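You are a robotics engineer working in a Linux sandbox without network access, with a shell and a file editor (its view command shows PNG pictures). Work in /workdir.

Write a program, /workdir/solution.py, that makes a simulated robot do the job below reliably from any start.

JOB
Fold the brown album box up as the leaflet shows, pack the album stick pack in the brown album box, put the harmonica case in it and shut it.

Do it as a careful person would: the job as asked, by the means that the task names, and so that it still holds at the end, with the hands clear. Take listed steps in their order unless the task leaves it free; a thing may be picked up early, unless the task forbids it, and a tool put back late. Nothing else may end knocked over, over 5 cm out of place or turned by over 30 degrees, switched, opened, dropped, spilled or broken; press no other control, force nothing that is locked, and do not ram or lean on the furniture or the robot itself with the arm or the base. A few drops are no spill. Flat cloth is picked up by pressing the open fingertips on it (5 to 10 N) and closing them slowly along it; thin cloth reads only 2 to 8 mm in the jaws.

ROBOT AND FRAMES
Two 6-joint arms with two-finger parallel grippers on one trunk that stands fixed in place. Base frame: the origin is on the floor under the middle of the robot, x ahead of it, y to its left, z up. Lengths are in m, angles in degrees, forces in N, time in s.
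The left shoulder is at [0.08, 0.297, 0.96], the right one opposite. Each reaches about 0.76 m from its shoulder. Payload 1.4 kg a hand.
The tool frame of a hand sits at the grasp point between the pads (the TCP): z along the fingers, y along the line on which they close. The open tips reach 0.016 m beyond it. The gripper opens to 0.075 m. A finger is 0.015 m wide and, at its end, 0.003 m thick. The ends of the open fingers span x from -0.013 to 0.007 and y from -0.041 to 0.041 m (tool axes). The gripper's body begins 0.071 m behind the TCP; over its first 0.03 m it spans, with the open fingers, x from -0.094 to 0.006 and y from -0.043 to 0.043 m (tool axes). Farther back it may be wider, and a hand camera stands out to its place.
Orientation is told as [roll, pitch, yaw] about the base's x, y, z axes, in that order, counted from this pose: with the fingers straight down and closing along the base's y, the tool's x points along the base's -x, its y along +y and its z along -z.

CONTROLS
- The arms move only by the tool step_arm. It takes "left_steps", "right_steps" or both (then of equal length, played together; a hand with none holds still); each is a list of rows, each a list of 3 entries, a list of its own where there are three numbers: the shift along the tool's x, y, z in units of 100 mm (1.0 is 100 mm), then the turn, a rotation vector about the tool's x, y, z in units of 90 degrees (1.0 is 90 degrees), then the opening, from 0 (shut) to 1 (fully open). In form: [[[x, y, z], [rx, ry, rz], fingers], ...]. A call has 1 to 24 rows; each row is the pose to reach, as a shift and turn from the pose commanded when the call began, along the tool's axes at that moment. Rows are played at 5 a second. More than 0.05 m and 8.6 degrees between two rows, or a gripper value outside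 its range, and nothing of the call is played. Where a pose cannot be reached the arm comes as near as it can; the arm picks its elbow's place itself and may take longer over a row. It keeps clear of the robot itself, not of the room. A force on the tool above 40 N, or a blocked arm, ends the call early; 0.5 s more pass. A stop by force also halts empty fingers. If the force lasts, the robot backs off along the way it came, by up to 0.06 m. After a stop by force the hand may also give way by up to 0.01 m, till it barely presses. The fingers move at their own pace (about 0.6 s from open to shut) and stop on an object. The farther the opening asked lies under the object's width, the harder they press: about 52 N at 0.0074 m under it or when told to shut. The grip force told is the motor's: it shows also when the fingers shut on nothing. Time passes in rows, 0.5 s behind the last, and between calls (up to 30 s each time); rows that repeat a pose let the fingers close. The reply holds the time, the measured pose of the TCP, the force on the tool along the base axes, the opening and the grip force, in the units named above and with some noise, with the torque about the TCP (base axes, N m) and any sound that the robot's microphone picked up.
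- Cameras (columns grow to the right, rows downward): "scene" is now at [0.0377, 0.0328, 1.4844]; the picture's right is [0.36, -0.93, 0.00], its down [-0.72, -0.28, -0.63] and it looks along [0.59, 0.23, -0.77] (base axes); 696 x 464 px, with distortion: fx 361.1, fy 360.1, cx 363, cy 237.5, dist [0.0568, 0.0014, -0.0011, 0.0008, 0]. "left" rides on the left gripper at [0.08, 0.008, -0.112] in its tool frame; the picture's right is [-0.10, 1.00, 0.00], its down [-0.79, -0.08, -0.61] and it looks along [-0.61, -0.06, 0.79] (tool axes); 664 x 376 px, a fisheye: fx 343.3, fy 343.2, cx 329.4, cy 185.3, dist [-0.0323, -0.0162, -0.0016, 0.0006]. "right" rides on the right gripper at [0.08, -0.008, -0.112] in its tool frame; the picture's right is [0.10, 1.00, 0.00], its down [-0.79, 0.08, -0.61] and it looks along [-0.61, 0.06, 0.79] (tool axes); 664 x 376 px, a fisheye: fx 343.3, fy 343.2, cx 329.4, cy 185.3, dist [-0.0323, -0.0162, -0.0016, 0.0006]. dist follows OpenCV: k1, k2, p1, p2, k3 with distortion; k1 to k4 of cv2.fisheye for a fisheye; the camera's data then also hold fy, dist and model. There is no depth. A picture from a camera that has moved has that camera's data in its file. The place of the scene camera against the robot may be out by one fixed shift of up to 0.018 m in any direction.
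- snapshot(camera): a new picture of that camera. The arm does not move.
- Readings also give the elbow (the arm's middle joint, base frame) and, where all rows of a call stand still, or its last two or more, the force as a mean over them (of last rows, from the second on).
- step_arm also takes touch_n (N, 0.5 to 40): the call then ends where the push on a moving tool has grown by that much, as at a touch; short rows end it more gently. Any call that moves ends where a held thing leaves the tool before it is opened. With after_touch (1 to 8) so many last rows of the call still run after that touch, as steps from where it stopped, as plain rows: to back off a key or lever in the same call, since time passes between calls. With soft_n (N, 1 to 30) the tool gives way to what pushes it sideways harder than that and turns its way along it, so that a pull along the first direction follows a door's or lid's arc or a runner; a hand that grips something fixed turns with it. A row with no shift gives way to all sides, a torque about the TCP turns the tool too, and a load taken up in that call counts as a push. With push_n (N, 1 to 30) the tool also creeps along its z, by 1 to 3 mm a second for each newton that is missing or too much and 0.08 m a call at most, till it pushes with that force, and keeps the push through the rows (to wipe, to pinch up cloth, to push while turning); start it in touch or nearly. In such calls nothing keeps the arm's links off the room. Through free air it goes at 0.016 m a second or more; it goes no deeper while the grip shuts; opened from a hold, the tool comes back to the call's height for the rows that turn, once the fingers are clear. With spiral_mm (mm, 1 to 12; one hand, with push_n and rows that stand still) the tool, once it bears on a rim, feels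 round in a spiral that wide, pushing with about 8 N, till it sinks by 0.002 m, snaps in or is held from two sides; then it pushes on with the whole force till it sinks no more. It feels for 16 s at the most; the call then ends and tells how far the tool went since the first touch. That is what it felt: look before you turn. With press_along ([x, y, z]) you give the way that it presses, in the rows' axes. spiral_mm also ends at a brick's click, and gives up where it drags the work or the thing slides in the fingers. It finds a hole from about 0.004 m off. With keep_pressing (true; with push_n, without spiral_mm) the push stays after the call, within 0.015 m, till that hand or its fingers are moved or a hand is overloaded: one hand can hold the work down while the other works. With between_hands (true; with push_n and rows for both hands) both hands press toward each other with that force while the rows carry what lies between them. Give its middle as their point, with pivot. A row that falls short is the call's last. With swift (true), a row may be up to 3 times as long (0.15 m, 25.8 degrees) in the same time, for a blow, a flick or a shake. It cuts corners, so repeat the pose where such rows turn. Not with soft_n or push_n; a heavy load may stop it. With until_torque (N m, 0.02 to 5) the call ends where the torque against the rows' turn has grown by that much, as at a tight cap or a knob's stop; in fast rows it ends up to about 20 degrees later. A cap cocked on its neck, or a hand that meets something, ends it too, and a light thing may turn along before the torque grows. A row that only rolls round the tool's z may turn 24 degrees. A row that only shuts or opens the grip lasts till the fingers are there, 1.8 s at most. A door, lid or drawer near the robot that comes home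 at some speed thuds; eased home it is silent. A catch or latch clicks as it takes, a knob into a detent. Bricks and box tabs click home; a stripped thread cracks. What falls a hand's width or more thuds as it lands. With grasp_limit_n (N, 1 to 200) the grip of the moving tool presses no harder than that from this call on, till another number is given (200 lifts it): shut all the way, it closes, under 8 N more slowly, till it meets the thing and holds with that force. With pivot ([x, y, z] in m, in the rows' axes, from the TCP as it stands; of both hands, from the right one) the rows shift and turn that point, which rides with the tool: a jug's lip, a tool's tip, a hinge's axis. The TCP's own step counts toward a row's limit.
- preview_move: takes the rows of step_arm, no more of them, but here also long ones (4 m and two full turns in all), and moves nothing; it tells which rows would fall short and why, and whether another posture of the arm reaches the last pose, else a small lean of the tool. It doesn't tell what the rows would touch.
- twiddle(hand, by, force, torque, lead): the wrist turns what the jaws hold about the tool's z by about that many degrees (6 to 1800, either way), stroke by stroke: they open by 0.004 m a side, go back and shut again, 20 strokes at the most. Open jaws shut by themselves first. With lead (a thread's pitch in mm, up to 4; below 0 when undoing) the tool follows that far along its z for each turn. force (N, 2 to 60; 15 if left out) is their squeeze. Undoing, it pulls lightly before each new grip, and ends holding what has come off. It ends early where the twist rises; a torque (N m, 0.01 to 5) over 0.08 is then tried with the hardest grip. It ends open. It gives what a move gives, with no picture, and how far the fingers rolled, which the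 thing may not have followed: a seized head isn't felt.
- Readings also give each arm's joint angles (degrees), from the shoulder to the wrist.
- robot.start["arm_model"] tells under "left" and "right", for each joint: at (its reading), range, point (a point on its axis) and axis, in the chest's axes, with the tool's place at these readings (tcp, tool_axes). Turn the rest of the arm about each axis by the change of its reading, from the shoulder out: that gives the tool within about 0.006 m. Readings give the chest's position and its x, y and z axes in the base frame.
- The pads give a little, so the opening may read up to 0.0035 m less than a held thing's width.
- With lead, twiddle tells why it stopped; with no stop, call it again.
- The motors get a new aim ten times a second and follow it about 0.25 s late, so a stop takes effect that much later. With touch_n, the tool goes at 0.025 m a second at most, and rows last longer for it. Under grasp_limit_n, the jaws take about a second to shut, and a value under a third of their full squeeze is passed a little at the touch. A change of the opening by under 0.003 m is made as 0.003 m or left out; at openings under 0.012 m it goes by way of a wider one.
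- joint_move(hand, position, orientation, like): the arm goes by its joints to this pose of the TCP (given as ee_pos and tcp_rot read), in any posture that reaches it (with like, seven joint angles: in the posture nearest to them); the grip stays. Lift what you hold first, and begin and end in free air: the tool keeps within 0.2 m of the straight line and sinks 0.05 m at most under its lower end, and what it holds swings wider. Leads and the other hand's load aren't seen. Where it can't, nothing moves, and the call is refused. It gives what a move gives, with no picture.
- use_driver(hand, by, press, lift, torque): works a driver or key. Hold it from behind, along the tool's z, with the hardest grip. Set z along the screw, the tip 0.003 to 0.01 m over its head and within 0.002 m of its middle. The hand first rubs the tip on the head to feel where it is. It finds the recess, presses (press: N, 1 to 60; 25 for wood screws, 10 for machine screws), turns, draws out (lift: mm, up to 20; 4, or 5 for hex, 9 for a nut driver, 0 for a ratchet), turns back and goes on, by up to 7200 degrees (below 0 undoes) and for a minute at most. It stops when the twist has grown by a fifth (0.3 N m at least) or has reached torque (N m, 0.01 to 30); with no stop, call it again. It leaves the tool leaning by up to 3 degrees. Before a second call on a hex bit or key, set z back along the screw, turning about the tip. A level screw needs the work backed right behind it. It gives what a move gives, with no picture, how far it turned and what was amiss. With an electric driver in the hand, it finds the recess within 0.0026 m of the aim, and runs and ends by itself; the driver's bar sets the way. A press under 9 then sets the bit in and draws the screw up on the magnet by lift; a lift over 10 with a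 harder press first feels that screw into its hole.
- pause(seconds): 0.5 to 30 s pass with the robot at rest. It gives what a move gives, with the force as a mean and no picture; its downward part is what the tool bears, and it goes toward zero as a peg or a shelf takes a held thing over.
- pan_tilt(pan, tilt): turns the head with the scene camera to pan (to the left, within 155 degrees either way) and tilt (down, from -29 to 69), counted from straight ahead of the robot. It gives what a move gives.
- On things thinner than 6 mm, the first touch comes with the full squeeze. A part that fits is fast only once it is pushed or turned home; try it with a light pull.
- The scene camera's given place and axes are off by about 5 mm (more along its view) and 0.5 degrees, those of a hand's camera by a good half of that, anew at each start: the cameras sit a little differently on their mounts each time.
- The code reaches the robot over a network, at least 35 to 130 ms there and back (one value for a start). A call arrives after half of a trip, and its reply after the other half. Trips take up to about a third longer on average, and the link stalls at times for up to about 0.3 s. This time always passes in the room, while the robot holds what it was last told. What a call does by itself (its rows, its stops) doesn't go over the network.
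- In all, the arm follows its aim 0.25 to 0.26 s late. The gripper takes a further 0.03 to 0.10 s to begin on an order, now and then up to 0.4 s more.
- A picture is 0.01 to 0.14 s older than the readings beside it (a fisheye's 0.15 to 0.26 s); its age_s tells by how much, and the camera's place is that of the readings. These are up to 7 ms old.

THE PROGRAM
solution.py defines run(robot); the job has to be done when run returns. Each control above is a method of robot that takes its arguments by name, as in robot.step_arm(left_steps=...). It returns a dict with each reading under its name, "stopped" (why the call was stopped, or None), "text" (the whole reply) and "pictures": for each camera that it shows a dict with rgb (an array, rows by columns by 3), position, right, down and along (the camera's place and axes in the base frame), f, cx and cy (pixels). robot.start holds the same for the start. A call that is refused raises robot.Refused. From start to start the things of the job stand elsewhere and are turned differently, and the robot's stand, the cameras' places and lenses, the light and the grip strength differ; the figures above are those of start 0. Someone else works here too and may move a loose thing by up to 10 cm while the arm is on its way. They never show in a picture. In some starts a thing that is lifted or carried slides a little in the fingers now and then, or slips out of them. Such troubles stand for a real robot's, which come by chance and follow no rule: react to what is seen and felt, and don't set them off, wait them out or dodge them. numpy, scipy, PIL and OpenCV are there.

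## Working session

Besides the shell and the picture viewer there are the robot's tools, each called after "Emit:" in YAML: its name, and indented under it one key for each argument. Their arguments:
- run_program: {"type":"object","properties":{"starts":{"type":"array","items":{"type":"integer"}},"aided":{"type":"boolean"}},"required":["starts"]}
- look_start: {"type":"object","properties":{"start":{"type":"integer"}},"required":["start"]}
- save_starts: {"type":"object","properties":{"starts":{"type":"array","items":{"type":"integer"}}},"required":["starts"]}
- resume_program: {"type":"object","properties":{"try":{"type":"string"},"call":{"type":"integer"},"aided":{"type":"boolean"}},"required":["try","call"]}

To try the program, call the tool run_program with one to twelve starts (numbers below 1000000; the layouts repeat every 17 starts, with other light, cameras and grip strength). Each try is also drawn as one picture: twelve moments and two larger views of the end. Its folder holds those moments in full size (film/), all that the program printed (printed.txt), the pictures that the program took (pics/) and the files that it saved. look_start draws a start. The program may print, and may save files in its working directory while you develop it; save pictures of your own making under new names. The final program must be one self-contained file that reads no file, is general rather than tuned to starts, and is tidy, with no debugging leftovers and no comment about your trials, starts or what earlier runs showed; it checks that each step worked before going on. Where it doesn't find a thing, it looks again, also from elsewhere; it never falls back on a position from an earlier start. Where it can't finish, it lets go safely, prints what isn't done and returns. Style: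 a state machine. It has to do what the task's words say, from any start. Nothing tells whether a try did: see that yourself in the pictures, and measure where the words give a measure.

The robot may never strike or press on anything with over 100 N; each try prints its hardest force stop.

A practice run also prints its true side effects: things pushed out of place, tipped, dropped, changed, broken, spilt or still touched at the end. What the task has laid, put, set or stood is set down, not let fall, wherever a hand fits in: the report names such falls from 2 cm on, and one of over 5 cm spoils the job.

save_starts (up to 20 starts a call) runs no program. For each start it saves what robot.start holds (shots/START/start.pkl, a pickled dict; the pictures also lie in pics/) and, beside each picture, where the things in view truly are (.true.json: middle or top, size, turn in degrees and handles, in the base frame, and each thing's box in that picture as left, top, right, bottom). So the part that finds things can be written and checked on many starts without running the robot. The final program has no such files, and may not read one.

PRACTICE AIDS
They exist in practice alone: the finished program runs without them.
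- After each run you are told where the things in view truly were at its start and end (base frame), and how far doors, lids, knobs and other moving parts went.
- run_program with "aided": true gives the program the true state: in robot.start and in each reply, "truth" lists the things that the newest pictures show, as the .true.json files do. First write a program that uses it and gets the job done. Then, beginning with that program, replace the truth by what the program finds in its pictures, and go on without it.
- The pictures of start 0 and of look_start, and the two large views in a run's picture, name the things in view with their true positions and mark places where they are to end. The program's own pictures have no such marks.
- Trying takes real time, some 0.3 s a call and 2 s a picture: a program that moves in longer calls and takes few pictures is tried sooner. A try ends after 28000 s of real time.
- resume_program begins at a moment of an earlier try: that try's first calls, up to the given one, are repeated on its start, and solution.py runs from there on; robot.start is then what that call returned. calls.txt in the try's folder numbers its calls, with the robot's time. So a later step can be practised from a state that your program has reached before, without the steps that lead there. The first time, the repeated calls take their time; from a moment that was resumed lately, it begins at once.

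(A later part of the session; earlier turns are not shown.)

```bash
cd /workdir/dev; cat > stat1.py <<'E'
import sys,glob,re,collections
SH={'side L':'sL','side R':'sR','wing L':'wL','wing R':'wR','flap':'flap'}
rows=[]
for pat in sys.argv[1:]:
  for f in sorted(glob.glob('/workdir/runs/%s/log.txt'%pat)):
    cur={}; rec=None
    for l in open(f):
        if l.startswith('==') and rec: 
            if rec.get('kind'): rec['end']=cur.get(rec['k'],0); rows.append(rec)
            rec=None
        m=re.match(r"ROOM \[\('(.)', '(side .|wing .|flap)', (-?\d+), (-?\d+), (-?\d+)\)\] '(\d+)",l)
        if m: rec=dict(run=f.split('/')[-2].replace('start',''),h=m[1],k=SH[m[2]],al=int(m[3]),fl=int(m[4]),le=int(m[5]),a0=cur.get(SH[m[2]],0),stop=0,mx=0)
        if ' LOOK ' in l:
            for k,a,b in re.findall(r'(\w+)=(-?\d+)/(-?\d+)',l): cur[k]=int(b)
        elif not l.startswith('=='):
            for k,a in re.findall(r' (\w+)=(-?\d+)',l): cur[k]=int(a)
        m=re.match(r'(\d+) (lift|scoop|iron) ',l)
        if rec and m:
            rec.setdefault('kind',m[2]); rec.setdefault('call',m[1]); rec['stop']+=('STOP row' in l or 'STOP stopped' in l); rec['mx']=max(rec['mx'],cur.get(rec['k'],0))
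G=collections.defaultdict(list)
for r in rows:
    if r['kind']=='lift': G[('lift',r['k'][0],r['h'],r['fl'],'stop' if r['stop'] else '', 'flat' if r['a0']<3 else 'pre')].append('%s%d'%('%d>'%r['a0'] if r['a0']>=3 else '',r['end']))
    if r['kind']=='scoop': G[('scoop',r['k'][0],r['h'])].append('%d>%d'%(r['a0'],r['end']))
for k in sorted(G): print(*k,':',' '.join(G[k]))
E
python3 stat1.py '077_*' '078_*'
```

```text
lift f l 1  flat : 12 12 12 24 2 23 13 13 14 18 18 15
lift f l 1  pre : 13>30
lift s l -1  flat : 8 15 4 16 10 13 9 5 14 3 16 4 16 6 0 15 13 0 0 8 15
lift s l -1  pre : 8>22 4>14 14>26 10>24 13>24 5>20 3>7 7>20 16>29 4>14 14>24 6>20 13>23 4>9 9>14 14>20 8>22
lift s l -1 stop flat : 1 0
lift s l -1 stop pre : 15>26 9>23 14>22 15>23
lift s l 1  flat : 11 9 16 15 12 10 8 16 11 14 0 0 0 0 0 1 4 13 5 10 9 6 2 3 16 3 6 4
lift s l 1  pre : 11>23 9>22 15>26 12>23 3>8 8>21 10>23 8>19 11>24 14>25 4>8 8>18 18>25 13>26 13>24 5>20 10>24 9>23 6>20 4>4 3>11 11>23 4>15 16>25 3>10 10>14 14>17 17>27 6>12 12>16 16>22 4>17
lift s l 1 stop flat : 3 15 13 1 4 4
lift s l 1 stop pre : 15>24
lift w l -1  flat : 14 26 12 10 25 16 11 23 6 19 14 23 20 7
lift w l -1  pre : 14>29 26>37 12>36 13>30 11>26 10>30 6>24 19>40 20>36 7>21
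lift w l -1 stop flat : 0 0 13 0
lift w l 1  flat : 11 11 10 10 12 6 1 10 18 0 12
lift w l 1  pre : 11>23 10>28 10>29 10>19 6>24 10>25 18>39 4>13 12>23
lift w l 1 stop flat : 1 2 10 4 2
scoop f l : 0>50 0>30 30>53 0>52 12>54 12>54 0>1 12>13 30>55 24>54 0>52 23>55 13>54 0>0 13>53 14>54 18>54 18>54 0>52 0>51 15>54
scoop s l : 23>54 22>54 22>53 26>53 26>53 16>54 16>54 26>54 24>54 23>53 24>53 23>54 20>53 21>51 23>54 22>23 23>53 19>20 20>51 20>52 24>54 16>53 24>52 29>53 24>54 25>54 25>52 26>53 24>54 16>53 20>54 20>54 24>54 23>53 23>54 23>51 20>52 20>53 23>51 15>16 16>16 25>25 16>53 22>54 15>52 27>54 22>54 17>52
scoop w l : 0>53 0>52 23>54 29>54 0>53 37>54 0>52 36>55 0>51 0>0 28>54 11>53 30>54 0>52 0>1 25>54 29>54 16>54 0>1 19>52 26>54 0>52 12>13 13>13 13>10 30>55 24>55 23>54 0>1 25>54 24>55 39>54 40>55 0>0 10>24 24>54 14>54 13>53 23>54 0>52 36>55 0>0 23>54 21>51
```

```bash
cd /workdir/runs; f() { sed 's/A([-0-9,]*) //; s/ w75//; s/ g[0-9]*//; s/(the readings.*one//' | cut -c1-130; }; for s in 29 33; do grep -B19 "SETBACK.*'front'" 078_start$s/log.txt | grep -v "travel [LR] w[0-9]*\( g[0-9]*\)\?$" | f; done; for s in 29 38 42; do  grep -B13 "SETBACK.*'ears'" 078_start$s/log.txt | grep -v "travel [LR] w[0-9]*\( g[0-9]*\)\?$" | f; done; grep -h "ITEM album [lr]" 078_start{36,37,39,43}/log.txt | tail -8
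```

```text
ROOM [('l', 'side R', 48, -1, 0), ('r', 35, -1, 25)] '8') [338.9 162.2  21.3]
197 LOOK r ok 0.94 dbox[ 0.7 -0.9  0. ]
200 LOOK l ok 0.82 dbox[ 1.5 -0.4 -0.2]
201 take L (98,48,29) w32
202 take L (97,48,27) w2 sR=89
203 raise_wall L (97,67,55) w2 sR=84 box(334,181,23,t5)
204 raise_wall R B(89,90) th-35 w0
205 raise_wall R B(52,126) th-35 w0
206 raise_wall R B(15,158) th-30 w0
207 raise_wall R B(-1,165) th-21 w0
208 raise_wall L (101,48,39) w2 R B(15,85) th-21 w0 g41 sR=89 box(344,165,22)
209 raise_wall L (101,49,36) w2 back=2 box(344,163,22)
210 raise_wall R B(5,84) th-32 w68
211 bend_over R B(-26,89) th-33 w68
212 bend_over R B(-42,79) th-33 w68
SETBACK ['wrapped', 'front']
394 raise_wall R B(20,151) th-27 w0 front=23 inner=8 top=9 box(425,197,-19,t29)
395 raise_wall R B(-5,167) th-18 w0 front=39 feR=88 sR=92
396 raise_wall L (102,55,27) w2 R B(15,87) th-19 w0 g9 back=8 front=71 lid=-0 box(420,187,-19)
397 raise_wall L (101,55,28) w2 top=7
398 raise_wall R B(9,83) th-31 w68 front=82 inner=4 sR=90 top=5 box(420,186,-19)
399 bend_over R B(-9,81) th-31 w68 front=91 feL=91 feR=91 inner=9 top=11
400 bend_over R B(-21,76) th-30 w68 feL=94 feR=102 inner=12 top=28
401 bend_over R B(-29,67) th-30 w68 feL=98 feR=107 top=47
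402 roll_down R B(-36,63) th-31 w48 sL=83 top=59
403 roll_down R B(-39,55) th-20 w48 inner=23 top=63
404 roll_down R B(-44,50) th-14 w45 feR=103 inner=31 sL=85
405 roll_down R B(-40,36) th-8 w40 feL=94 feR=94 inner=46 sL=88 top=73
406 roll_down R B(-33,24) th-3 w33 feL=91 feR=90 inner=44 sL=90 top=95
407 roll_down R B(-31,27) th-1 w30 STOP left-tool
408 roll_down L (102,56,28) w2 R B(-30,23) th-1 w29 top=97
409 roll_down R B(-30,23) th-1 w28 inner=46
410 roll_down R B(-28,23) th-1 w26 inner=49
411 roll_down R B(-27,23) th-1 w25 inner=51
412 roll_down R B(-24,23) th-0 w22 inner=56
SETBACK ['wrapped', 'front']
ROOM [('r', 'back ear L', -1, 30)] '15') [398.1  60.8  23.4]
278 LOOK r ok 0.91 dbox[-1.1 -0.8  0. ] lid=1/4
279 swing R (-100,116,28) w40
280 swing R (-81,113,29) w3 beL=14 box(382,32,9)
281 swing R (-60,78,27) w3 beL=90 sL=92 box(376,37,6)
282 swing R (-86,54,28) w3 beL=141 box(373,36,7)
284 swing R (-67,88,27) w3 beL=74
285 swing R (-62,82,75) w30
287 LOOK r ok 0.73 dbox[-0.3 -1.5 -0.1] beL=75/74
SETBACK ['wrapped', 'ears', 'look']
264 LOOK l ok 0.85 dbox[ 1.2 -2.8 -0. ]
ROOM [('r', 'back ear L', -1, 30)] '20') [420.   60.2  40.6]
267 LOOK r ok 0.94 dbox[-0.5 -0.7 -0.1]
268 swing R (-105,115,30) w40
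269 swing R (-80,111,30) w3 beL=16 box(414,35,27)
270 swing R (-61,77,28) w3 beL=92 sL=91 box(407,38,25)
271 swing R (-87,53,28) w3 beL=143 box(404,38,27)
273 swing R (-66,87,28) w3 beL=77 box(403,37,27)
274 swing R (-62,79,74) w30 box(403,37,27)
276 LOOK r ok 0.74 dbox[ 1.4 -2.6 -0. ] beL=77/77
SETBACK ['wrapped', 'ears', 'look']
229 LOOK l ok 0.83 dbox[-3.8 -0.2  0.6] back=3/-1 lid=0/4
ROOM [('r', 'back ear L', -1, 15)] '18') [420.3  58.3  28.3]
232 LOOK r ok 0.95 dbox[-2.8  0.3  0.2] lid=1/4
233 swing R (-100,115,30) w40
234 swing R (-90,113,29) w2 beL=2 box(414,34,16)
235 swing R (-67,80,28) w2 beL=82 box(409,37,17)
236 swing R (-90,49,28) w2 beL=147 sL=91
238 swing R (-68,85,29) w2 beL=80 box(406,38,18)
239 swing R (-52,88,66) w30
241 LOOK r ok 0.73 dbox[-0.2  0.5  0.3] beL=81/80
SETBACK ['wrapped', 'ears', 'look']
279 ITEM album r [ 529.1 -174.5] 53 true [ 533. -170.  749.] -127
291 ITEM album r [272.6 150.7] -58 true [279. 149. 752.] -57
278 ITEM album r [ 580.9 -161.1] 17 true [ 585. -154.  749.] 17
290 ITEM album r [275.8 145.7] -58 true [286. 145. 752.] 123
285 ITEM album r [ 673.9 -102.8] 44 true [681. -94. 749.] 44
292 ITEM album r no true [ 604. -109.  749.] 45
301 ITEM album r [ 595.7 -120. ] 44 true [ 604. -109.  749.] 45
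313 ITEM album r [306.5 183.4] 112 true [314. 173. 752.] 113
```

```bash
cd /workdir/dev; cat > stat2.py <<'E'
import sys,glob,re,numpy as np
for pat in sys.argv[1:]:
  for f in sorted(glob.glob('/workdir/runs/%s/log.txt'%pat)):
    box=None; o=''; rel=False; db=''
    for l in open(f):
        m=re.search(r' box\((-?\d+),(-?\d+),(-?\d+)',l)
        if m: box=np.array(list(map(float,m.groups())))
        m=re.search(r'dbox\[([^]]*)\]',l)
        if m: db=np.array(m[1].split(),float)
        m=re.match(r'\d+ carry (.) \((-?\d+),(-?\d+),(-?\d+)',l)
        if m: hand=m[1]; c=m[2],m[3],m[4]
        if ' release ' in l: rel=True
        m=re.search(r'ITEM (\w+) [lr] .*true \[ *(-?\d+)\. +(-?\d+)\. +(\d+)\.\] (-?\d+)',l)
        if m and rel:
            rel=False; e=np.exp(-1j*box[2]*np.pi/180); z=(float(m[2])-box[0]+1j*(float(m[3])-box[1]))*e; d=(db[0]+1j*db[1])*e
            o+='  %s %s hand%s item(%.0f,%.0f) turn%.0f dbox(%.0f,%.0f)'%(m[1][0],hand,'('+','.join(c)+')',z.real,z.imag,(float(m[5])-box[2])%180-90,d.real,d.imag)
    print(f.split('/')[-2][-2:],o)
E
python3 stat2.py '077_*' '078_*'
```

```text
28   a R hand(-44,-3,10) item(-43,1) turn0 dbox(-7,3)  h L hand(36,2,11) item(37,1) turn0 dbox(-6,3)
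29   a R hand(-44,2,6) item(-42,-5) turn0 dbox(1,-1)  h L hand(36,1,10) item(36,9) turn0 dbox(-2,2)
30 
31   a R hand(-43,-4,6) item(-44,-2) turn0 dbox(-2,-1)  h L hand(34,3,7) item(33,3) turn1 dbox(-4,-3)
32   a R hand(-43,1,12) item(-44,-1) turn1 dbox(-2,0)  h L hand(39,5,8) item(37,6) turn2 dbox(1,0)
33   a R hand(-39,-3,9) item(-39,-4) turn0 dbox(16,5)  h R hand(35,-5,7) item(36,1) turn0 dbox(16,5)
34   a R hand(-45,-2,6) item(-45,-1) turn0 dbox(-9,1)  h L hand(36,-1,12) item(39,3) turn1 dbox(-7,0)
35   a L hand(-42,8,8) item(-43,10) turn0 dbox(8,-1)  h L hand(38,2,7) item(37,1) turn0 dbox(8,-2)
40 
41 
29   a R hand(-43,3,6) item(-41,-2) turn0 dbox(1,-2)  h L hand(38,2,8) item(37,4) turn-1 dbox(-2,-3)
30   a R hand(-45,-1,7) item(-44,-5) turn1 dbox(-15,4)  h L hand(36,-1,6) item(38,-1) turn2 dbox(-15,5)
33   a R hand(-39,-3,9) item(-39,-3) turn0 dbox(6,3)  h R hand(38,-4,9) item(37,3) turn0 dbox(4,4)
36   a R hand(-47,3,5) item(-45,5) turn0 dbox(-5,-1)  h L hand(38,-1,15) item(40,-3) turn0 dbox(-6,0)
37   a R hand(-47,-0,5) item(-46,1) turn0 dbox(-3,-0)  h L hand(35,3,6) item(37,4) turn1 dbox(-4,-1)
38   a R hand(-45,-1,6) item(-45,-0) turn1 dbox(1,-3)  h R hand(32,1,6) item(33,-1) turn0 dbox(0,-3)
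39   a R hand(-47,-1,5) item(-46,-3) turn-1 dbox(-7,-2)  h L hand(37,-3,12) item(40,-7) turn0 dbox(-7,-3)
40 
41 
42   a R hand(-45,-0,6) item(-43,-4) turn0 dbox(-0,0)  h L hand(37,2,7) item(39,2) turn1 dbox(-1,1)
43   a R hand(-48,2,6) item(-47,7) turn-1 dbox(-3,2)  h L hand(34,0,6) item(35,-2) turn0 dbox(0,1)
44   a L hand(-43,3,7) item(-43,3) turn0 dbox(-1,1)  h L hand(34,1,6) item(36,1) turn1 dbox(-1,0)
```

```bash
cd /workdir/dev; grep -h "== lid 0" ../runs/078_start{42,38,37,39,44,30,29}/log.txt | cut -c1-30; cat > x1.py <<'E'
def _lift(self, arm, slope):
    arm.glide(self.tip((232, 12), -50))
    arm.glide(self.tip((228, 3), -50, press=2), speed=0.02)
    for k in np.linspace(0, 1, 6)[1:]:
        arm.glide(self.tip((228 - 33 * k, 3), -50, press=2 - k, inward=1.5 * k), speed=0.02)
        r = arm.rig.reply; P('   F', r['left_contact_force'], 'M', r['left_wrist_torque'], 'felt', arm.felt(), 'strain', arm.strain())
    yield arm.rig.follow({arm: self.tip((190, 12), -50, inward=1.5)}, 0.008, speed=0.03)
    arm.lead = np.zeros(3)
    for rad, ang in ((184, 10), (184, 20), (186, 35), (188, 50), (190, 62), (192, 75), (150, 72), (100, 62), (60, 42), (40, 28)):
        yield arm.glide(self.under(rad, ang, 1.2 if rad > 170 else 0), speed=0.06)
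    for ang in (45, 60, 75, 90):
        arm.glide(self.tip(polar(40, ang) + polar(1.5, ang - 90), -50, inward=3.5 * sin(ang), press=-3.5 * cos(ang)), speed=0.04)
    raise SystemExit
Closer.lift = _lift
E
python3 embed.py 078_42:411 078_37:513; ./mk.sh st.py x1.py
```

```text
== lid 0 call 411 t=898 beL=89
== lid 0 call 491 t=1077 beL=9
== lid 0 call 513 t=1117 back=
== lid 0 call 518 t=1061 back=
== lid 0 call 527 t=1163 back=
== lid 0 call 559 t=1174 back=
== lid 0 call 464 t=977 beL=90
078_start42 411 122784
078_start37 513 150033
```

Emit:
resume_program:
  try: "078_start42"
  call: 411
  aided: true

```text
start 42: the program ran to its end; ended at 950 s after 34 calls; force stops 3, the hardest at 40 N; side effects: merch box roll is still touched; merch box back is still touched; picture: runs/079_start42/film.png
truly, at the start (base frame, m): brown album box middle [0.33, 0.163, 0.741], turned 22.0 degrees; album stick pack middle [0.495, -0.068, 0.749], turned -80.0 degrees; brown album box inside top [0.329, 0.164, 0.743], turned 22.0 degrees; harmonica case middle [0.593, 0.068, 0.751], turned -25.0 degrees; brown album box right back ear middle [0.403, 0.306, 0.741], turned to 0.0 degrees (shut 90.0, open 0.0); brown album box right side middle [0.442, 0.207, 0.741], turned to 0.0 degrees (shut 90.0, open 0.0); brown album box back wall middle [0.29, 0.262, 0.741], turned to -0.0 degrees (shut 90.0, open 0.0); album box leaflet middle [0.53, 0.424, 0.873], turned -45.0 degrees; brown album box right lid wing middle [0.355, 0.399, 0.741], turned to 0.0 degrees (shut 90.0, open 0.0); brown album box lid middle [0.253, 0.356, 0.741], turned to 0.0 degrees (shut 90.0, open 0.0); brown album box right front ear middle [0.482, 0.107, 0.741], turned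 to -0.0 degrees (shut 90.0, open 0.0); brown album box front wall middle [0.369, 0.064, 0.741], turned to -0.0 degrees (shut 90.0, open 0.0); brown album box left back ear middle [0.178, 0.217, 0.741], turned to 0.0 degrees (shut 90.0, open 0.0); brown album box left side middle [0.217, 0.118, 0.741], turned to 0.0 degrees (shut 90.0, open 0.0); brown album box wall top middle [0.379, 0.038, 0.741], turned to -0.0 degrees (shut 90.0, open 0.0); brown album box left lid wing middle [0.149, 0.318, 0.741], turned to 0.0 degrees (shut 90.0, open 0.0)
truly, at the end (base frame, m): brown album box middle [0.478, -0.021, 0.741], turned 28.0 degrees; album stick pack middle [0.44, -0.045, 0.752], turned -61.0 degrees; brown album box inside top [0.477, -0.02, 0.743], turned 28.0 degrees; harmonica case middle [0.513, 0.005, 0.754], turned -59.0 degrees; brown album box wall top middle [0.515, -0.09, 0.791], turned to 85.9 degrees (shut 90.0, open 0.0); brown album box back wall middle [0.439, 0.05, 0.766], turned to 90.5 degrees (shut 90.0, open 0.0); brown album box front wall middle [0.516, -0.093, 0.766], turned to 90.5 degrees (shut 90.0, open 0.0); brown album box inner wall middle [0.513, -0.087, 0.767], turned to 93.2 degrees (shut 90.0, open 0.0); brown album box left back ear middle [0.38, 0.015, 0.766], turned to 90.4 degrees (shut 90.0, open 0.0); brown album box right back ear middle [0.501, 0.08, 0.766], turned to 90.4 degrees (shut 90.0, open 0.0); brown album box right front ear middle [0.574, -0.058, 0.766], turned to 90.3 degrees (shut 90.0, open 0.0); brown album box left front ear middle [0.456, -0.122, 0.766], turned to 90.1 degrees (shut 90.0, open 0.0); brown album box lid middle [0.444, 0.041, 0.866], turned to 7.1 degrees (shut 90.0, open 0.0); brown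 album box left lid wing middle [0.374, -0.018, 0.867], turned to 96.0 degrees (shut 90.0, open 0.0); brown album box right lid wing middle [0.533, 0.068, 0.867], turned to 93.8 degrees (shut 90.0, open 0.0); brown album box right side middle [0.563, 0.025, 0.766], turned to 89.1 degrees (shut 90.0, open 0.0)
truly, parts that move: brown album box right back ear turns from 90 (shut) to 0 (open) degrees: 0 at the start, -9.2 to 157.9 on the way, 90.4 at the end; brown album box right side turns from 90 (shut) to 0 (open) degrees: 0 at the start, 0 to 140.5 on the way, 89.1 at the end; brown album box back wall turns from 90 (shut) to 0 (open) degrees: -0 at the start, -1.6 to 90.5 on the way, 90.5 at the end; brown album box right lid wing turns from 90 (shut) to 0 (open) degrees: 0 at the start, 0 to 159.1 on the way, 93.8 at the end; brown album box lid turns from 90 (shut) to 0 (open) degrees: 0 at the start, -0.1 to 18.4 on the way, 7.1 at the end; brown album box right front ear turns from 90 (shut) to 0 (open) degrees: -0 at the start, -9 to 145.4 on the way, 90.3 at the end; brown album box front wall turns from 90 (shut) to 0 (open) degrees: -0 at the start, -0 to 91.3 on the way, 90.5 at the end; brown album box left back ear turns from 90 (shut) to 0 (open) degrees: 0 at the start, -9.7 to 157.5 on the way, 90.4 at the end
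```

Emit:
resume_program:
  try: "078_start37"
  call: 513
  aided: true

```text
start 37: the program ran to its end; ended at 1167 s after 33 calls; force stops 3, the hardest at 40 N; side effects: merch box back is still touched; merch box roll is still touched; merch box lid is still touched; picture: runs/080_start37/film.png
truly, at the start (base frame, m): brown album box middle [0.417, 0.083, 0.741], turned 58.0 degrees; album stick pack middle [0.533, -0.17, 0.749], turned -127.0 degrees; brown album box inside top [0.415, 0.084, 0.743], turned 58.0 degrees; harmonica case middle [0.644, -0.049, 0.751], turned -38.0 degrees; brown album box back wall middle [0.327, 0.14, 0.741], turned to -0.0 degrees (shut 90.0, open 0.0); brown album box right back ear middle [0.392, 0.242, 0.741], turned to 0.0 degrees (shut 90.0, open 0.0); brown album box lid middle [0.242, 0.194, 0.741], turned to 0.0 degrees (shut 90.0, open 0.0); brown album box right side middle [0.482, 0.185, 0.741], turned to 0.0 degrees (shut 90.0, open 0.0); brown album box right lid wing middle [0.299, 0.29, 0.741], turned to 0.0 degrees (shut 90.0, open 0.0); brown album box left back ear middle [0.262, 0.038, 0.741], turned to 0.0 degrees (shut 90.0, open 0.0); brown album box left side middle [0.352, -0.019, 0.741], turned to 0.0 degrees (shut 90.0, open 0.0); brown album box left lid wing middle [0.18, 0.102, 0.741], turned to 0.0 degrees (shut 90.0, open 0.0); album box leaflet middle [0.565, 0.318, 0.873], turned -45.0 degrees; brown album box front wall middle [0.506, 0.026, 0.741], turned to -0.0 degrees (shut 90.0, open 0.0); brown album box lid flap middle [0.16, 0.246, 0.741], turned to 0.0 degrees (shut 90.0, open 0.0); brown album box left front ear middle [0.442, -0.077, 0.741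], turned to -0.0 degrees (shut 90.0, open 0.0)
truly, at the end (base frame, m): brown album box middle [0.484, -0.104, 0.741], turned 29.0 degrees; album stick pack middle [0.441, -0.124, 0.752], turned -61.0 degrees; brown album box inside top [0.483, -0.102, 0.743], turned 29.0 degrees; harmonica case middle [0.511, -0.076, 0.754], turned -58.0 degrees; brown album box wall top middle [0.522, -0.171, 0.791], turned to 88.3 degrees (shut 90.0, open 0.0); brown album box back wall middle [0.439, -0.023, 0.764], turned to 65.7 degrees (shut 90.0, open 0.0); brown album box inner wall middle [0.52, -0.168, 0.766], turned to 90.8 degrees (shut 90.0, open 0.0); brown album box front wall middle [0.524, -0.175, 0.766], turned to 90.5 degrees (shut 90.0, open 0.0); brown album box right back ear middle [0.506, -0.002, 0.766], turned to 90.5 degrees (shut 90.0, open 0.0); brown album box left front ear middle [0.463, -0.205, 0.766], turned to 90.0 degrees (shut 90.0, open 0.0); brown album box lid middle [0.42, 0.011, 0.857], turned to 1.4 degrees (shut 90.0, open 0.0); brown album box left back ear middle [0.385, -0.068, 0.766], turned to 87.9 degrees (shut 90.0, open 0.0); brown album box right lid wing middle [0.507, 0.042, 0.867], turned to 92.2 degrees (shut 90.0, open 0.0); brown album box left side middle [0.399, -0.151, 0.766], turned to 89.4 degrees (shut 90.0, open 0.0); brown album box right side middle [0.568, -0.056, 0.766], turned to 89.2 degrees (shut 90.0, open 0.0); brown album box left lid wing middle [0.348, -0.047, 0.867], turned to 91.7 degrees (shut 90.0, open 0.0)
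truly, parts that move: brown album box back wall turns from 90 (shut) to 0 (open) degrees: -0 at the start, -0.8 to 65.7 on the way, 65.7 at the end; brown album box right back ear turns from 90 (shut) to 0 (open) degrees: 0 at the start, -9.6 to 158.8 on the way, 90.5 at the end; brown album box lid turns from 90 (shut) to 0 (open) degrees: 0 at the start, -3.5 to 13.7 on the way, 1.4 at the end; brown album box right side turns from 90 (shut) to 0 (open) degrees: 0 at the start, 0 to 139.2 on the way, 89.2 at the end; brown album box right lid wing turns from 90 (shut) to 0 (open) degrees: 0 at the start, 0 to 156.1 on the way, 92.2 at the end; brown album box left back ear turns from 90 (shut) to 0 (open) degrees: 0 at the start, -11.5 to 152.5 on the way, 87.9 at the end; brown album box left side turns from 90 (shut) to 0 (open) degrees: 0 at the start, 0 to 140.1 on the way, 89.4 at the end; brown album box left lid wing turns from 90 (shut) to 0 (open) degrees: 0 at the start, 0 to 155.8 on the way, 91.7 at the end
```

```bash
cd /workdir/runs; f() { sed 's/A([-0-9,]*) //; s/ w0//; s/ g[0-9]*//; s/(the readings.*one//' | cut -c1-170; }; for d in 079_start42 080_start37; do grep -v "travel\|hold_down\|LOOK\|ROOM\|==" $d/log.txt | f; done
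```

```text
resumed (898.4, 0.4443) 898.5 0.4444
422 _lift L B(234,11) th-50
423 _lift L B(234,1) th-49
424 _lift L B(229,1) th-49
   F [-1.8, 4.5, 4.9] M [0.04, -0.04, 0.05] felt [ 2.4 -5.1 -5.2] strain [-1.1  1.   0.2 -1.9 -0.8 -0.1]
425 _lift L B(221,4) th-50 STOP row 2 (left hand): F at 40 N  l F[0.2, 0.2, 0.0] M[-0.04, -0.03, -0.03] q[ 19.6  36.7 137.4   0.8 140.3  -7.1]
426 _lift R (5,-71,56)
   F [0.3, 0.0, 0.3] M [-0.04, -0.02, 0.0] felt [-0.6  1.2  1.8] strain [ 0.  -0.1  0.   0.1  0.3 -0. ]
427 _lift L B(218,1) th-49
   F [-3.3, 10.2, 10.4] M [0.06, -0.01, 0.05] felt [ 4.  -9.9 -8.6] strain [-2.   1.4  0.2 -2.1 -0.4  0.4]
428 _lift L B(212,1) th-49
   F [-3.6, 12.1, 10.1] M [0.12, 0.03, 0.03] felt [  4.2 -10.3  -8.3] strain [-2.1  1.4  0.2 -2.3  0.   0.1]
429 _lift L B(208,2) th-49 STOP row 2 (left hand): F at 40 N  l F[0.2, -0.2, 0.5] M[0.01, 0.0, 0.01] q[ 16.5  36.7 138.1  -4.1 139.  -13.2]
430 _lift R (7,-70,56)
   F [0.3, 0.9, 0.0] M [-0.02, 0.03, -0.01] felt [-0.5  1.3  1.8] strain [0. 0. 0. 0. 0. 0.]
431 _lift L B(198,6) th-49 flap=54 inner=94 lid=7
432 _lift L B(189,27) th-49 back=4 flap=52 lid=12
433 _lift L B(177,57) th-49 back=11 lid=16
434 _lift L B(153,102) th-50 back=23 lid=18
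435 _lift L B(122,138) th-49 back=37
436 _lift L B(91,161) th-49 back=49
437 _lift L B(50,179) th-50 back=63
438 _lift L B(49,138) th-50 lid=15
439 _lift L B(49,83) th-49 back=57 lid=12
440 _lift L B(49,34) th-49 back=50
441 _lift L B(37,16) th-50
442 _lift L B(26,31) th-52 back=58 lid=9
443 _lift L B(24,33) th-50 back=63 lid=7
444 _lift L B(15,36) th-50 back=77
445 _lift L B(6,37) th-50 back=90
EXIT
resumed (1116.7, 0.4435) 1116.8 0.4434
524 _lift L B(233,10) th-50
525 _lift L B(233,0) th-49
526 _lift L B(229,0) th-49
   F [-2.9, 3.9, 7.6] M [-0.01, -0.01, -0.03] felt [ 2.3 -6.3 -5.4] strain [-1.2  1.3 -0.4 -2.1 -1.3 -0.6]
527 _lift L B(223,0) th-49
   F [-3.5, 3.7, 6.3] M [-0.07, -0.02, 0.02] felt [ 2.5 -7.5 -6.1] strain [-1.5  1.2 -0.4 -2.  -1.2 -0.6]
528 _lift L B(214,4) th-50 STOP row 2 (left hand): F at 40 N  l F[-1.3, -1.0, 1.2] M[-0.01, -0.04, 0.0] q[  2.2  37.2 141.7 -19.4 137.4 -32.1]
529 _lift R (7,-69,53)
   F [-0.3, 0.4, -0.2] M [-0.08, 0.0, -0.02] felt [-1.   1.5  1.7] strain [-0.  -0.   0.1 -0.1  0.2 -0. ]
530 _lift L B(210,1) th-49
   F [-4.8, 8.4, 10.2] M [-0.01, -0.06, 0.02] felt [ 2.2 -8.7 -6.2] strain [-1.8  1.1 -0.8 -1.3 -0.5 -0.2]
531 _lift L B(203,1) th-49
   F [-2.5, 5.8, 6.6] M [0.0, -0.01, 0.05] felt [ 2.1 -8.2 -5.3] strain [-1.7  1.1 -0.8 -1.7 -0.1 -0.2]
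532 _lift L B(202,0) th-47 flap=57
533 _lift L B(195,18) th-46 box(484,-100,29)
534 _lift L B(185,49) th-47 flap=54 inner=91 lid=6 top=88 box(484,-103,29)
535 _lift L B(156,97) th-48 lid=12
536 _lift L B(123,134) th-48
537 _lift L B(91,157) th-49
538 _lift L B(50,174) th-49 back=65
539 _lift L B(50,130) th-48 lid=8
540 _lift L B(51,75) th-48 back=58 beL=88
541 _lift L B(51,26) th-48 back=49 lid=4
542 _lift L B(38,18) th-51
543 _lift L B(26,31) th-52 back=55
544 _lift L B(19,32) th-51 back=60
545 _lift L B(15,32) th-49 back=64 lid=1
546 _lift L B(10,25) th-48
EXIT
```

```bash
cd /workdir/dev; cat > t.py <<'E'
import numpy as np
W=np.array([(5.7,0),(8.8,10),(15.7,19.6),(30,30.8),(51.4,42.2),(131,42.2)]); W=np.vstack([np.linspace(a,b,30) for a,b in zip(W,W[1:])])
e=lambda a:np.array([np.cos(np.radians(a)),np.sin(np.radians(a))])
for back in (0,10,20,30,40,50,60,65,70,75,80,85,88):
    hit=[]
    for lid in range(0,100):
        p=48.9*e(back)+W[:,:1]*e(back+lid)+W[:,1:]*e(back+lid+90)
        hit.append(((p[:,0]<-1.9)&(p[:,0]>-4.9)&(p[:,1]<47.6-1.5)).any())
    h=np.flatnonzero(hit); print(back, (h.min(),h.max()) if len(h) else None)
E
python3 t.py;  f() { sed 's/A([-0-9,]*) //; s/ w0//; s/ g[0-9]*//; s/(the readings.*one//' | cut -c1-130; }; sed -n '/== check 0/,/== check 2/p' ../runs/078_start38/log.txt | grep -v "travel\|let_go\|hold_down" | f
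```

```text
0 None
10 (np.int64(94), np.int64(99))
20 (np.int64(88), np.int64(99))
30 (np.int64(81), np.int64(99))
40 (np.int64(74), np.int64(99))
50 (np.int64(69), np.int64(99))
60 (np.int64(62), np.int64(99))
65 (np.int64(60), np.int64(99))
70 (np.int64(59), np.int64(99))
75 (np.int64(59), np.int64(99))
80 (np.int64(61), np.int64(99))
85 (np.int64(74), np.int64(99))
88 (np.int64(93), np.int64(99))
== check 0 call 527 t=1150 back=47 beL=93 beR=92 flap=53 front=89 feL=90 feR=90 inner=92 lid=43 sL=92 sR=92 top=87 wL=98 wR=91
529 pan_tilt
531 GUESS s ok 0.94 back=49/47 lid=42/43 flap=91/53 [483.8 -97.8  31.8]
== lid 1 call 531 t=1163 
PLACE [483.8 -97.8  31.8] -> [480.  -80.   22.4] 3 21 cpu 0
534 LOOK r ok 0.64 dbox[ 1.  -0.4  0.3] back=49/29 lid=42/49 flap=91/53
535 take R (-90,36,50) w34 back=-0 lid=79 wL=98 box(498,-96,29)
536 take R (-77,39,48) w33 box(501,-96,26)
537 slide_box R (-69,70,49) w33 lid=77 box(495,-89,16)
538 leave R (-68,70,49) w33
539 leave R (-83,65,74) w33 back=19 lid=56 wL=95 box(491,-93,18)
541 LOOK r FAIL 0.46 dbox[-11.   13.    4.7] back=49/15 lid=42/38 wL=90/95 flap=91/53
543 LOOK r FAIL 0.34 dbox[-11.   13.    4.7] back=49/15 lid=42/38 wL=90/95 flap=91/53
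543 LOOK r ok 0.86 dbox[ 0.3 -0.9  0.6] back=17/15 beR=93/92 lid=35/38 wR=89/91 beL=93/93 wL=95/95 flap=56/53
ROOM [('l', 1, -20), ('r', -1, 20)] '20') [491.3 -93.9  18.3]
545 LOOK r ok 0.93 dbox[ 0.9 -1.7  0.3] lid=36/38
551 lift L B(163,101) th-50
552 lift L B(112,157) th-51 lid=43
553 lift L B(58,26) th-50 back=18 lid=45
554 sweep L B(18,58) th-47 back=60 lid=53
555 sweep L B(-6,61) th-45 back=83 lid=59
556 sweep L B(-34,88) th-43 back=79
557 sweep L B(-39,90) th-43
558 sweep L B(-48,96) th-33
559 sweep L B(-51,98) th-34 w75
560 settle L B(-53,102) th-46 w68 back=91
561 settle L B(-52,103) th-48 w68 lid=62
562 settle L B(-50,104) th-50 w68 beL=99 beR=99
563 settle L B(-53,108) th-50 w73 beL=112 beR=112 box(493,-93,18)
564 leave L B(92,106) th-45 w73 back=48 beL=93 lid=44
SETBACK ['wrapped', 'lid']
== check 1 call 571 t=1248 
573 pan_tilt
575 GUESS s ok 0.86 back=57/47 lid=34/44 flap=101/54 [491.9 -91.5  17.2]
== lid 2 call 575 t=1261 
ROOM [('l', 1, -25), ('r', -1, 20)] '20') [491.9 -91.5  17.2]
577 LOOK r ok 0.63 dbox[-1.5  0.5 -0. ] back=55/47 lid=36/44 wR=97/91 flap=101/54
583 sweep L B(16,60) th-48 back=62
584 sweep L B(-9,61) th-46 back=83 lid=55
585 sweep L B(-36,89) th-44
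586 sweep L B(-40,89) th-43 lid=57
587 sweep L B(-48,96) th-33 back=80
588 sweep L B(-47,95) th-33 w75 lid=60
589 settle L B(-51,97) th-45 w68 back=90 lid=50
590 settle L B(-50,98) th-47 w67
591 settle L B(-56,99) th-49 w67 inner=90 top=89 box(502,-102,16)
592 settle L B(-61,105) th-50 w74 box(504,-104,15)
593 leave L B(92,105) th-45 w75 back=49 lid=44
SETBACK ['wrapped', 'lid']
== check 2 call 600 t=1327 
```

```bash
cd /workdir/dev; sed -n 75,216p src/60_plan.py; grep -n "JOINT_LOW\|JOINT_HIGH" src/10_geom.py | head -4; grep -n -A22 "^def best_guess" src/*.py | cut -d- -f3- 
```

```text
        rated = {}
        for cast, stroke in self.strokes.items():
            room = site.room(cast[0][0], stroke.outline, boxes)
            rated[cast] = room - stroke.cost * np.clip(room / 20, 0, 0.7)
        return rated

    def shun(self, arm, way):
        """Makes a way that did not work less likely to be chosen again."""
        stroke = self.strokes[(arm.hand, way), ]
        stroke.cost, self.chart = min(stroke.cost + 8, 19), None

    def best(self, site, boxes):
        """The rating and the cast that do best with the box at all of these places."""
        return max(((rating.min(), cast) for cast, rating in self.ratings(site, boxes).items()), key=lambda r: r[0])


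class Duet(Role):
    """Two roles that are played together, by ways in which the hands keep clear of each other."""

    # The balls round each wrist that the robot keeps apart.
    WRIST = np.array([(-0.043, 0, -0.1), (-0.044, 0, -0.17), (0.08, 0, -0.12)]), np.array([0.055, 0.078, 0.032])

    def __init__(self, first, second):
        self.roles, self.chart = (first, second), None
        count = len(next(iter(first.strokes.values())).duet)        # the first may join in for the last poses only
        self.poses = {cast: stroke.duet[-count:] for role in self.roles for cast, stroke in role.strokes.items()}
        gaps = [self.gaps(*([[balls(pose) for pose in self.poses[cast]] for cast in role.strokes] for role in self.roles))
                for balls in (self.hand, self.wrist)]
        self.room = dict(zip(product(first.strokes, second.strokes), np.minimum(*gaps).ravel()))

    @staticmethod
    def hand(pose):
        return np.c_[hand_balls(pose.tcp, pose.R, pose.width)]

    def wrist(self, pose):
        return np.c_[pose.tcp + pose.push / 400 + self.WRIST[0] @ pose.R.T, self.WRIST[1]]

    @staticmethod
    def gaps(first, second):
        a, b = np.array(first)[:, None, :, :, None], np.array(second)[None, :, :, None]
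        return (np.linalg.norm((a - b)[..., :3], axis=-1) - (a + b)[..., 3]).min((2, 3, 4)) * 1000

    def ratings(self, site, boxes):
        boxes, rated = np.array(boxes, float), {}
        first, second = (role.ratings(site, boxes) for role in self.roles)
        for (a, b), room in self.room.items():
            if room > 5:
                rating = np.minimum(np.minimum(first[a], second[b]), room)
                fit = rating > 0
                if fit.any():
                    rating[fit] = np.minimum(rating[fit], self.elbow_room(a, b, boxes[fit]))
                rated[a + b] = rating + (first[a] + second[b]).clip(0) * (rating > 0) / 40
        return rated

    def elbow_room(self, first, second, boxes):
        """How far the two arms keep from each other in these casts, with the box at each of these places."""
        a, b = (limb_points(cast[0][0], *placed(self.poses[cast], boxes)) for cast in (first, second))
        return np.linalg.norm(a[:, :, :, None] - b[:, :, None], axis=-1).min((1, 2, 3)) * 1000 - 110


class Relay(Role):
    """Two duets in a row, through which the second hand keeps to its way."""

    def __init__(self, first, then, throughout):
        self.duets, self.chart = (Duet(first, throughout), Duet(then, throughout)), None

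    def ratings(self, site, boxes):
        first, then = (duet.ratings(site, boxes) for duet in self.duets)
        sequels = {}
        for (_, kept), rating in then.items():
            sequels[kept] = np.maximum(sequels.get(kept, rating), rating)
        return {cast: np.minimum(rating, sequels[cast[1]]) + (rating + sequels[cast[1]]).clip(0) / 80
                for cast, rating in first.items() if cast[1] in sequels}

    def sequel(self, site, box, kept):
        """The best way for the first hand's second role."""
        rated = self.duets[1].ratings(site, [box])
        return max((cast for cast in rated if cast[1] == kept), key=lambda cast: rated[cast].min())[0][1]


class Planner:
    """Chooses places for the box from which as many steps as possible can be done."""

    def __init__(self, site, box):
        self.site = site
        boxes = np.array(list(product(np.arange(280, 620, 20.0), np.arange(-120, 320, 20.0),
                                      box[2] + np.arange(-54, 55, 6))))
        self.boxes = boxes[self.fit(boxes, CARD.frames((0, 0, 0), dict.fromkeys(CREASES[:3] + ["side L", "side R"], 90)),
                                    []) > 0]

    def fit(self, boxes, frames, items):
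        """How far the card is, in mm, from the things on the table and from tipping off it."""
        chart, corners = Chart((0, 0), 0.45, 0.003), np.vstack(CARD.slabs(frames))
        apart = cv2.distanceTransform(1 - chart.fill(CARD.slabs(frames)).astype(np.uint8), cv2.DIST_L2, 5) * chart.cell
        foot = [(x, y, 0) for x in (0, 0.06, 0.12, 0.19) for y in np.linspace(-0.21, 0.21, 15)]
        things = np.vstack([self.site.leaflet.world(foot)] + [item.corners()[::2] for item in items])
        shift = boxes[:, None] * (0.001, 0.001, 0)
        local = np.einsum("nki,nji->nkj", things - shift, turned(np.eye(3), boxes[:, 2]))
        clear = sample(apart, local[..., :2] / chart.cell + chart.count).min(1)
        nearest = (turned(corners, boxes[:, 2]) + shift)[..., 0].min(1) - 0.05
        return np.min([clear, self.site.footing(boxes), nearest], 0) * 1000

    def chart(self, role):
        if role.chart is None:
            role.chart = np.max(list(role.ratings(self.site, self.boxes).values()), 0)
        return role.chart

    def route(self, steps, box, angles, items):
        """A way to slide the box to the place that is best for these steps, and how well the first goes there."""
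        frames, scale = CARD.frames((0, 0, 0), angles), (1, 1, 3.3)
        fit = self.fit(self.boxes, frames, items)
        least = min(self.fit(np.array([box]), frames, items)[0] - 2, 4)

        def line(a, b):
            return np.linspace(a, b, 2 + int(np.linalg.norm((b - a) * scale) / 20))

        def is_free(a, b):
            return self.fit(line(a, b), frames, items).min() >= least

        free = fit > 6
        boxes, value = np.vstack([self.boxes[free], box]), 0
        apart = cdist(boxes * scale, boxes * scale).astype(np.float32)
        for step in steps[::-1]:
            rating = self.chart(step)[free]
            worth = np.interp(rating, (0, 8, 18), (-150, -8, 0)) + value
            value = np.maximum(worth, (worth - 15 - apart[:-1, :-1] / 15).max(1, initial=-1e6))
        links = np.where(apart < 36, apart + 0.01, 0)
        links[-1] = links[:, -1] = 0
        for i in np.argsort(apart[-1, :-1])[:30]:
            links[-1, i] = (apart[-1, i] + 0.01) * is_free(box, boxes[i])
        lengths, before = dijkstra(csr_matrix(links), indices=len(boxes) - 1, return_predecessors=True)
        worth = worth + np.minimum(fit[free], 24) / 4 - lengths[:-1] / 15
        if not np.isfinite(worth).any():
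            return [box], -1
        chain = [np.argmax(worth)]
        while before[chain[-1]] >= 0:
            chain.append(before[chain[-1]])
        promised, way = rating[chain[0]], [box]
        while len(chain) > 1:
            k = next((k for k, i in enumerate(chain[:-1]) if is_free(way[-1], boxes[i])), len(chain) - 2)
            way, chain = way + list(line(way[-1], boxes[chain[k]])[1:]), chain[:k + 1]
        return way, promised
121:JOINT_LOW = np.array([-148, -88, 2, -88, 2, -118.0])
122:JOINT_HIGH = np.array([148, 118, 175, 88, 178, 118.0])
164:    return np.minimum(np.minimum(q - JOINT_LOW, JOINT_HIGH - q).min(-1), slack)
src/35_find.py:156:def best_guess(belief, view, guesses, span, turn):
    """Locates the card from each of several guesses at its creases, and keeps what fits best."""
    fits = []
    for guess in guesses:
        trial = belief.copy()
        trial.x = belief.bent(belief.x, {crease: likely for crease, (_, likely, _) in guess.items()})
        fits.append(best_fit(trial, view, {crease: (low, high) for crease, (low, _, high) in guess.items()}, span, turn))
        if fits[-1].merit > 0.9:
            break
    return belief.adopt(max(fits, key=merit))


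def find_table_and_leaflet(view, camera, frames):
    """The table is the patch of the colour that surrounds the card; the leaflet's foot is a straight gap in it."""
    chart, frame = Chart(WORKSPACE, 1.1, 0.005), Chart((0, 0), 0.68, 0.005)
    seen = chart.warp(camera, 1 - view.blind) > 0.99
    brown, light = (chart.warp(camera, image) for image in (view.brown, np.log(view.rgb.sum(2) + 1)))
    card = chart.fill(CARD.slabs(frames), 0.01) != 0
    around = (chart.fill(CARD.slabs(frames), 0.05) != 0) & ~card & seen
    alike = np.minimum((0.016 - abs(brown - np.percentile(brown[around], 35))) / 0.006,
                       (0.45 - abs(light - np.median(light[around]))) / 0.1)
    alike = np.where(card, 1, np.clip(alike, -1, 1) * seen)
    top = frame.fill([rectangle(*TABLE_SIZE)], 0.05)
```

```bash
cd /workdir/dev; cat > t.py <<'E'
from ck import *
job=load('/workdir/runs/078_start41/ck0173.bin')
b=job.belief.box; print(b, job.steps['side L'].best(job.site,[b]))
print(Role(ROOT, WallHolder, job.walls(), *WallHolder.WAYS).best(job.site,[b]))
print(Role(ROOT, WallHolder, job.walls(), (28,-20,-50,55),(1,-1),range(-30,40,5)).best(job.site,[b]))
E
cat ck.py; OMP_NUM_THREADS=1 python3 t.py
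```

```text
import sys; sys.path.insert(0,'/workdir/dev')
from lib import *
import glob
def load(path):
    t,p,b=pickle.load(open(path,'rb'))
    class Loader(pickle.Unpickler):
        def persistent_load(self,k): return None if k in('ROBOT','REPLY','NONE') else globals()[k]
    old=Loader(io.BytesIO(zlib.decompress(b))).load()[0]
    job=Job.__new__(Job); i=Bench.__init__; Bench.__init__=lambda *a:None; job.__init__(None); Bench.__init__=i
    vars(job).update({k:v for k,v in vars(old).items() if k!='steps'}); job.planner=Planner(job.site,job.belief.box); return job
[498.5 213.2  -1. ] (np.float64(7.010309147601191), (('left', ('side L', 0, 1, 0)),))
(np.float64(-11.270694559547877), (('left', ('side R', -20, 1, 25)),))
(np.float64(-7.89342347834332), (('left', ('side R', -50, 1, 35)),))
```

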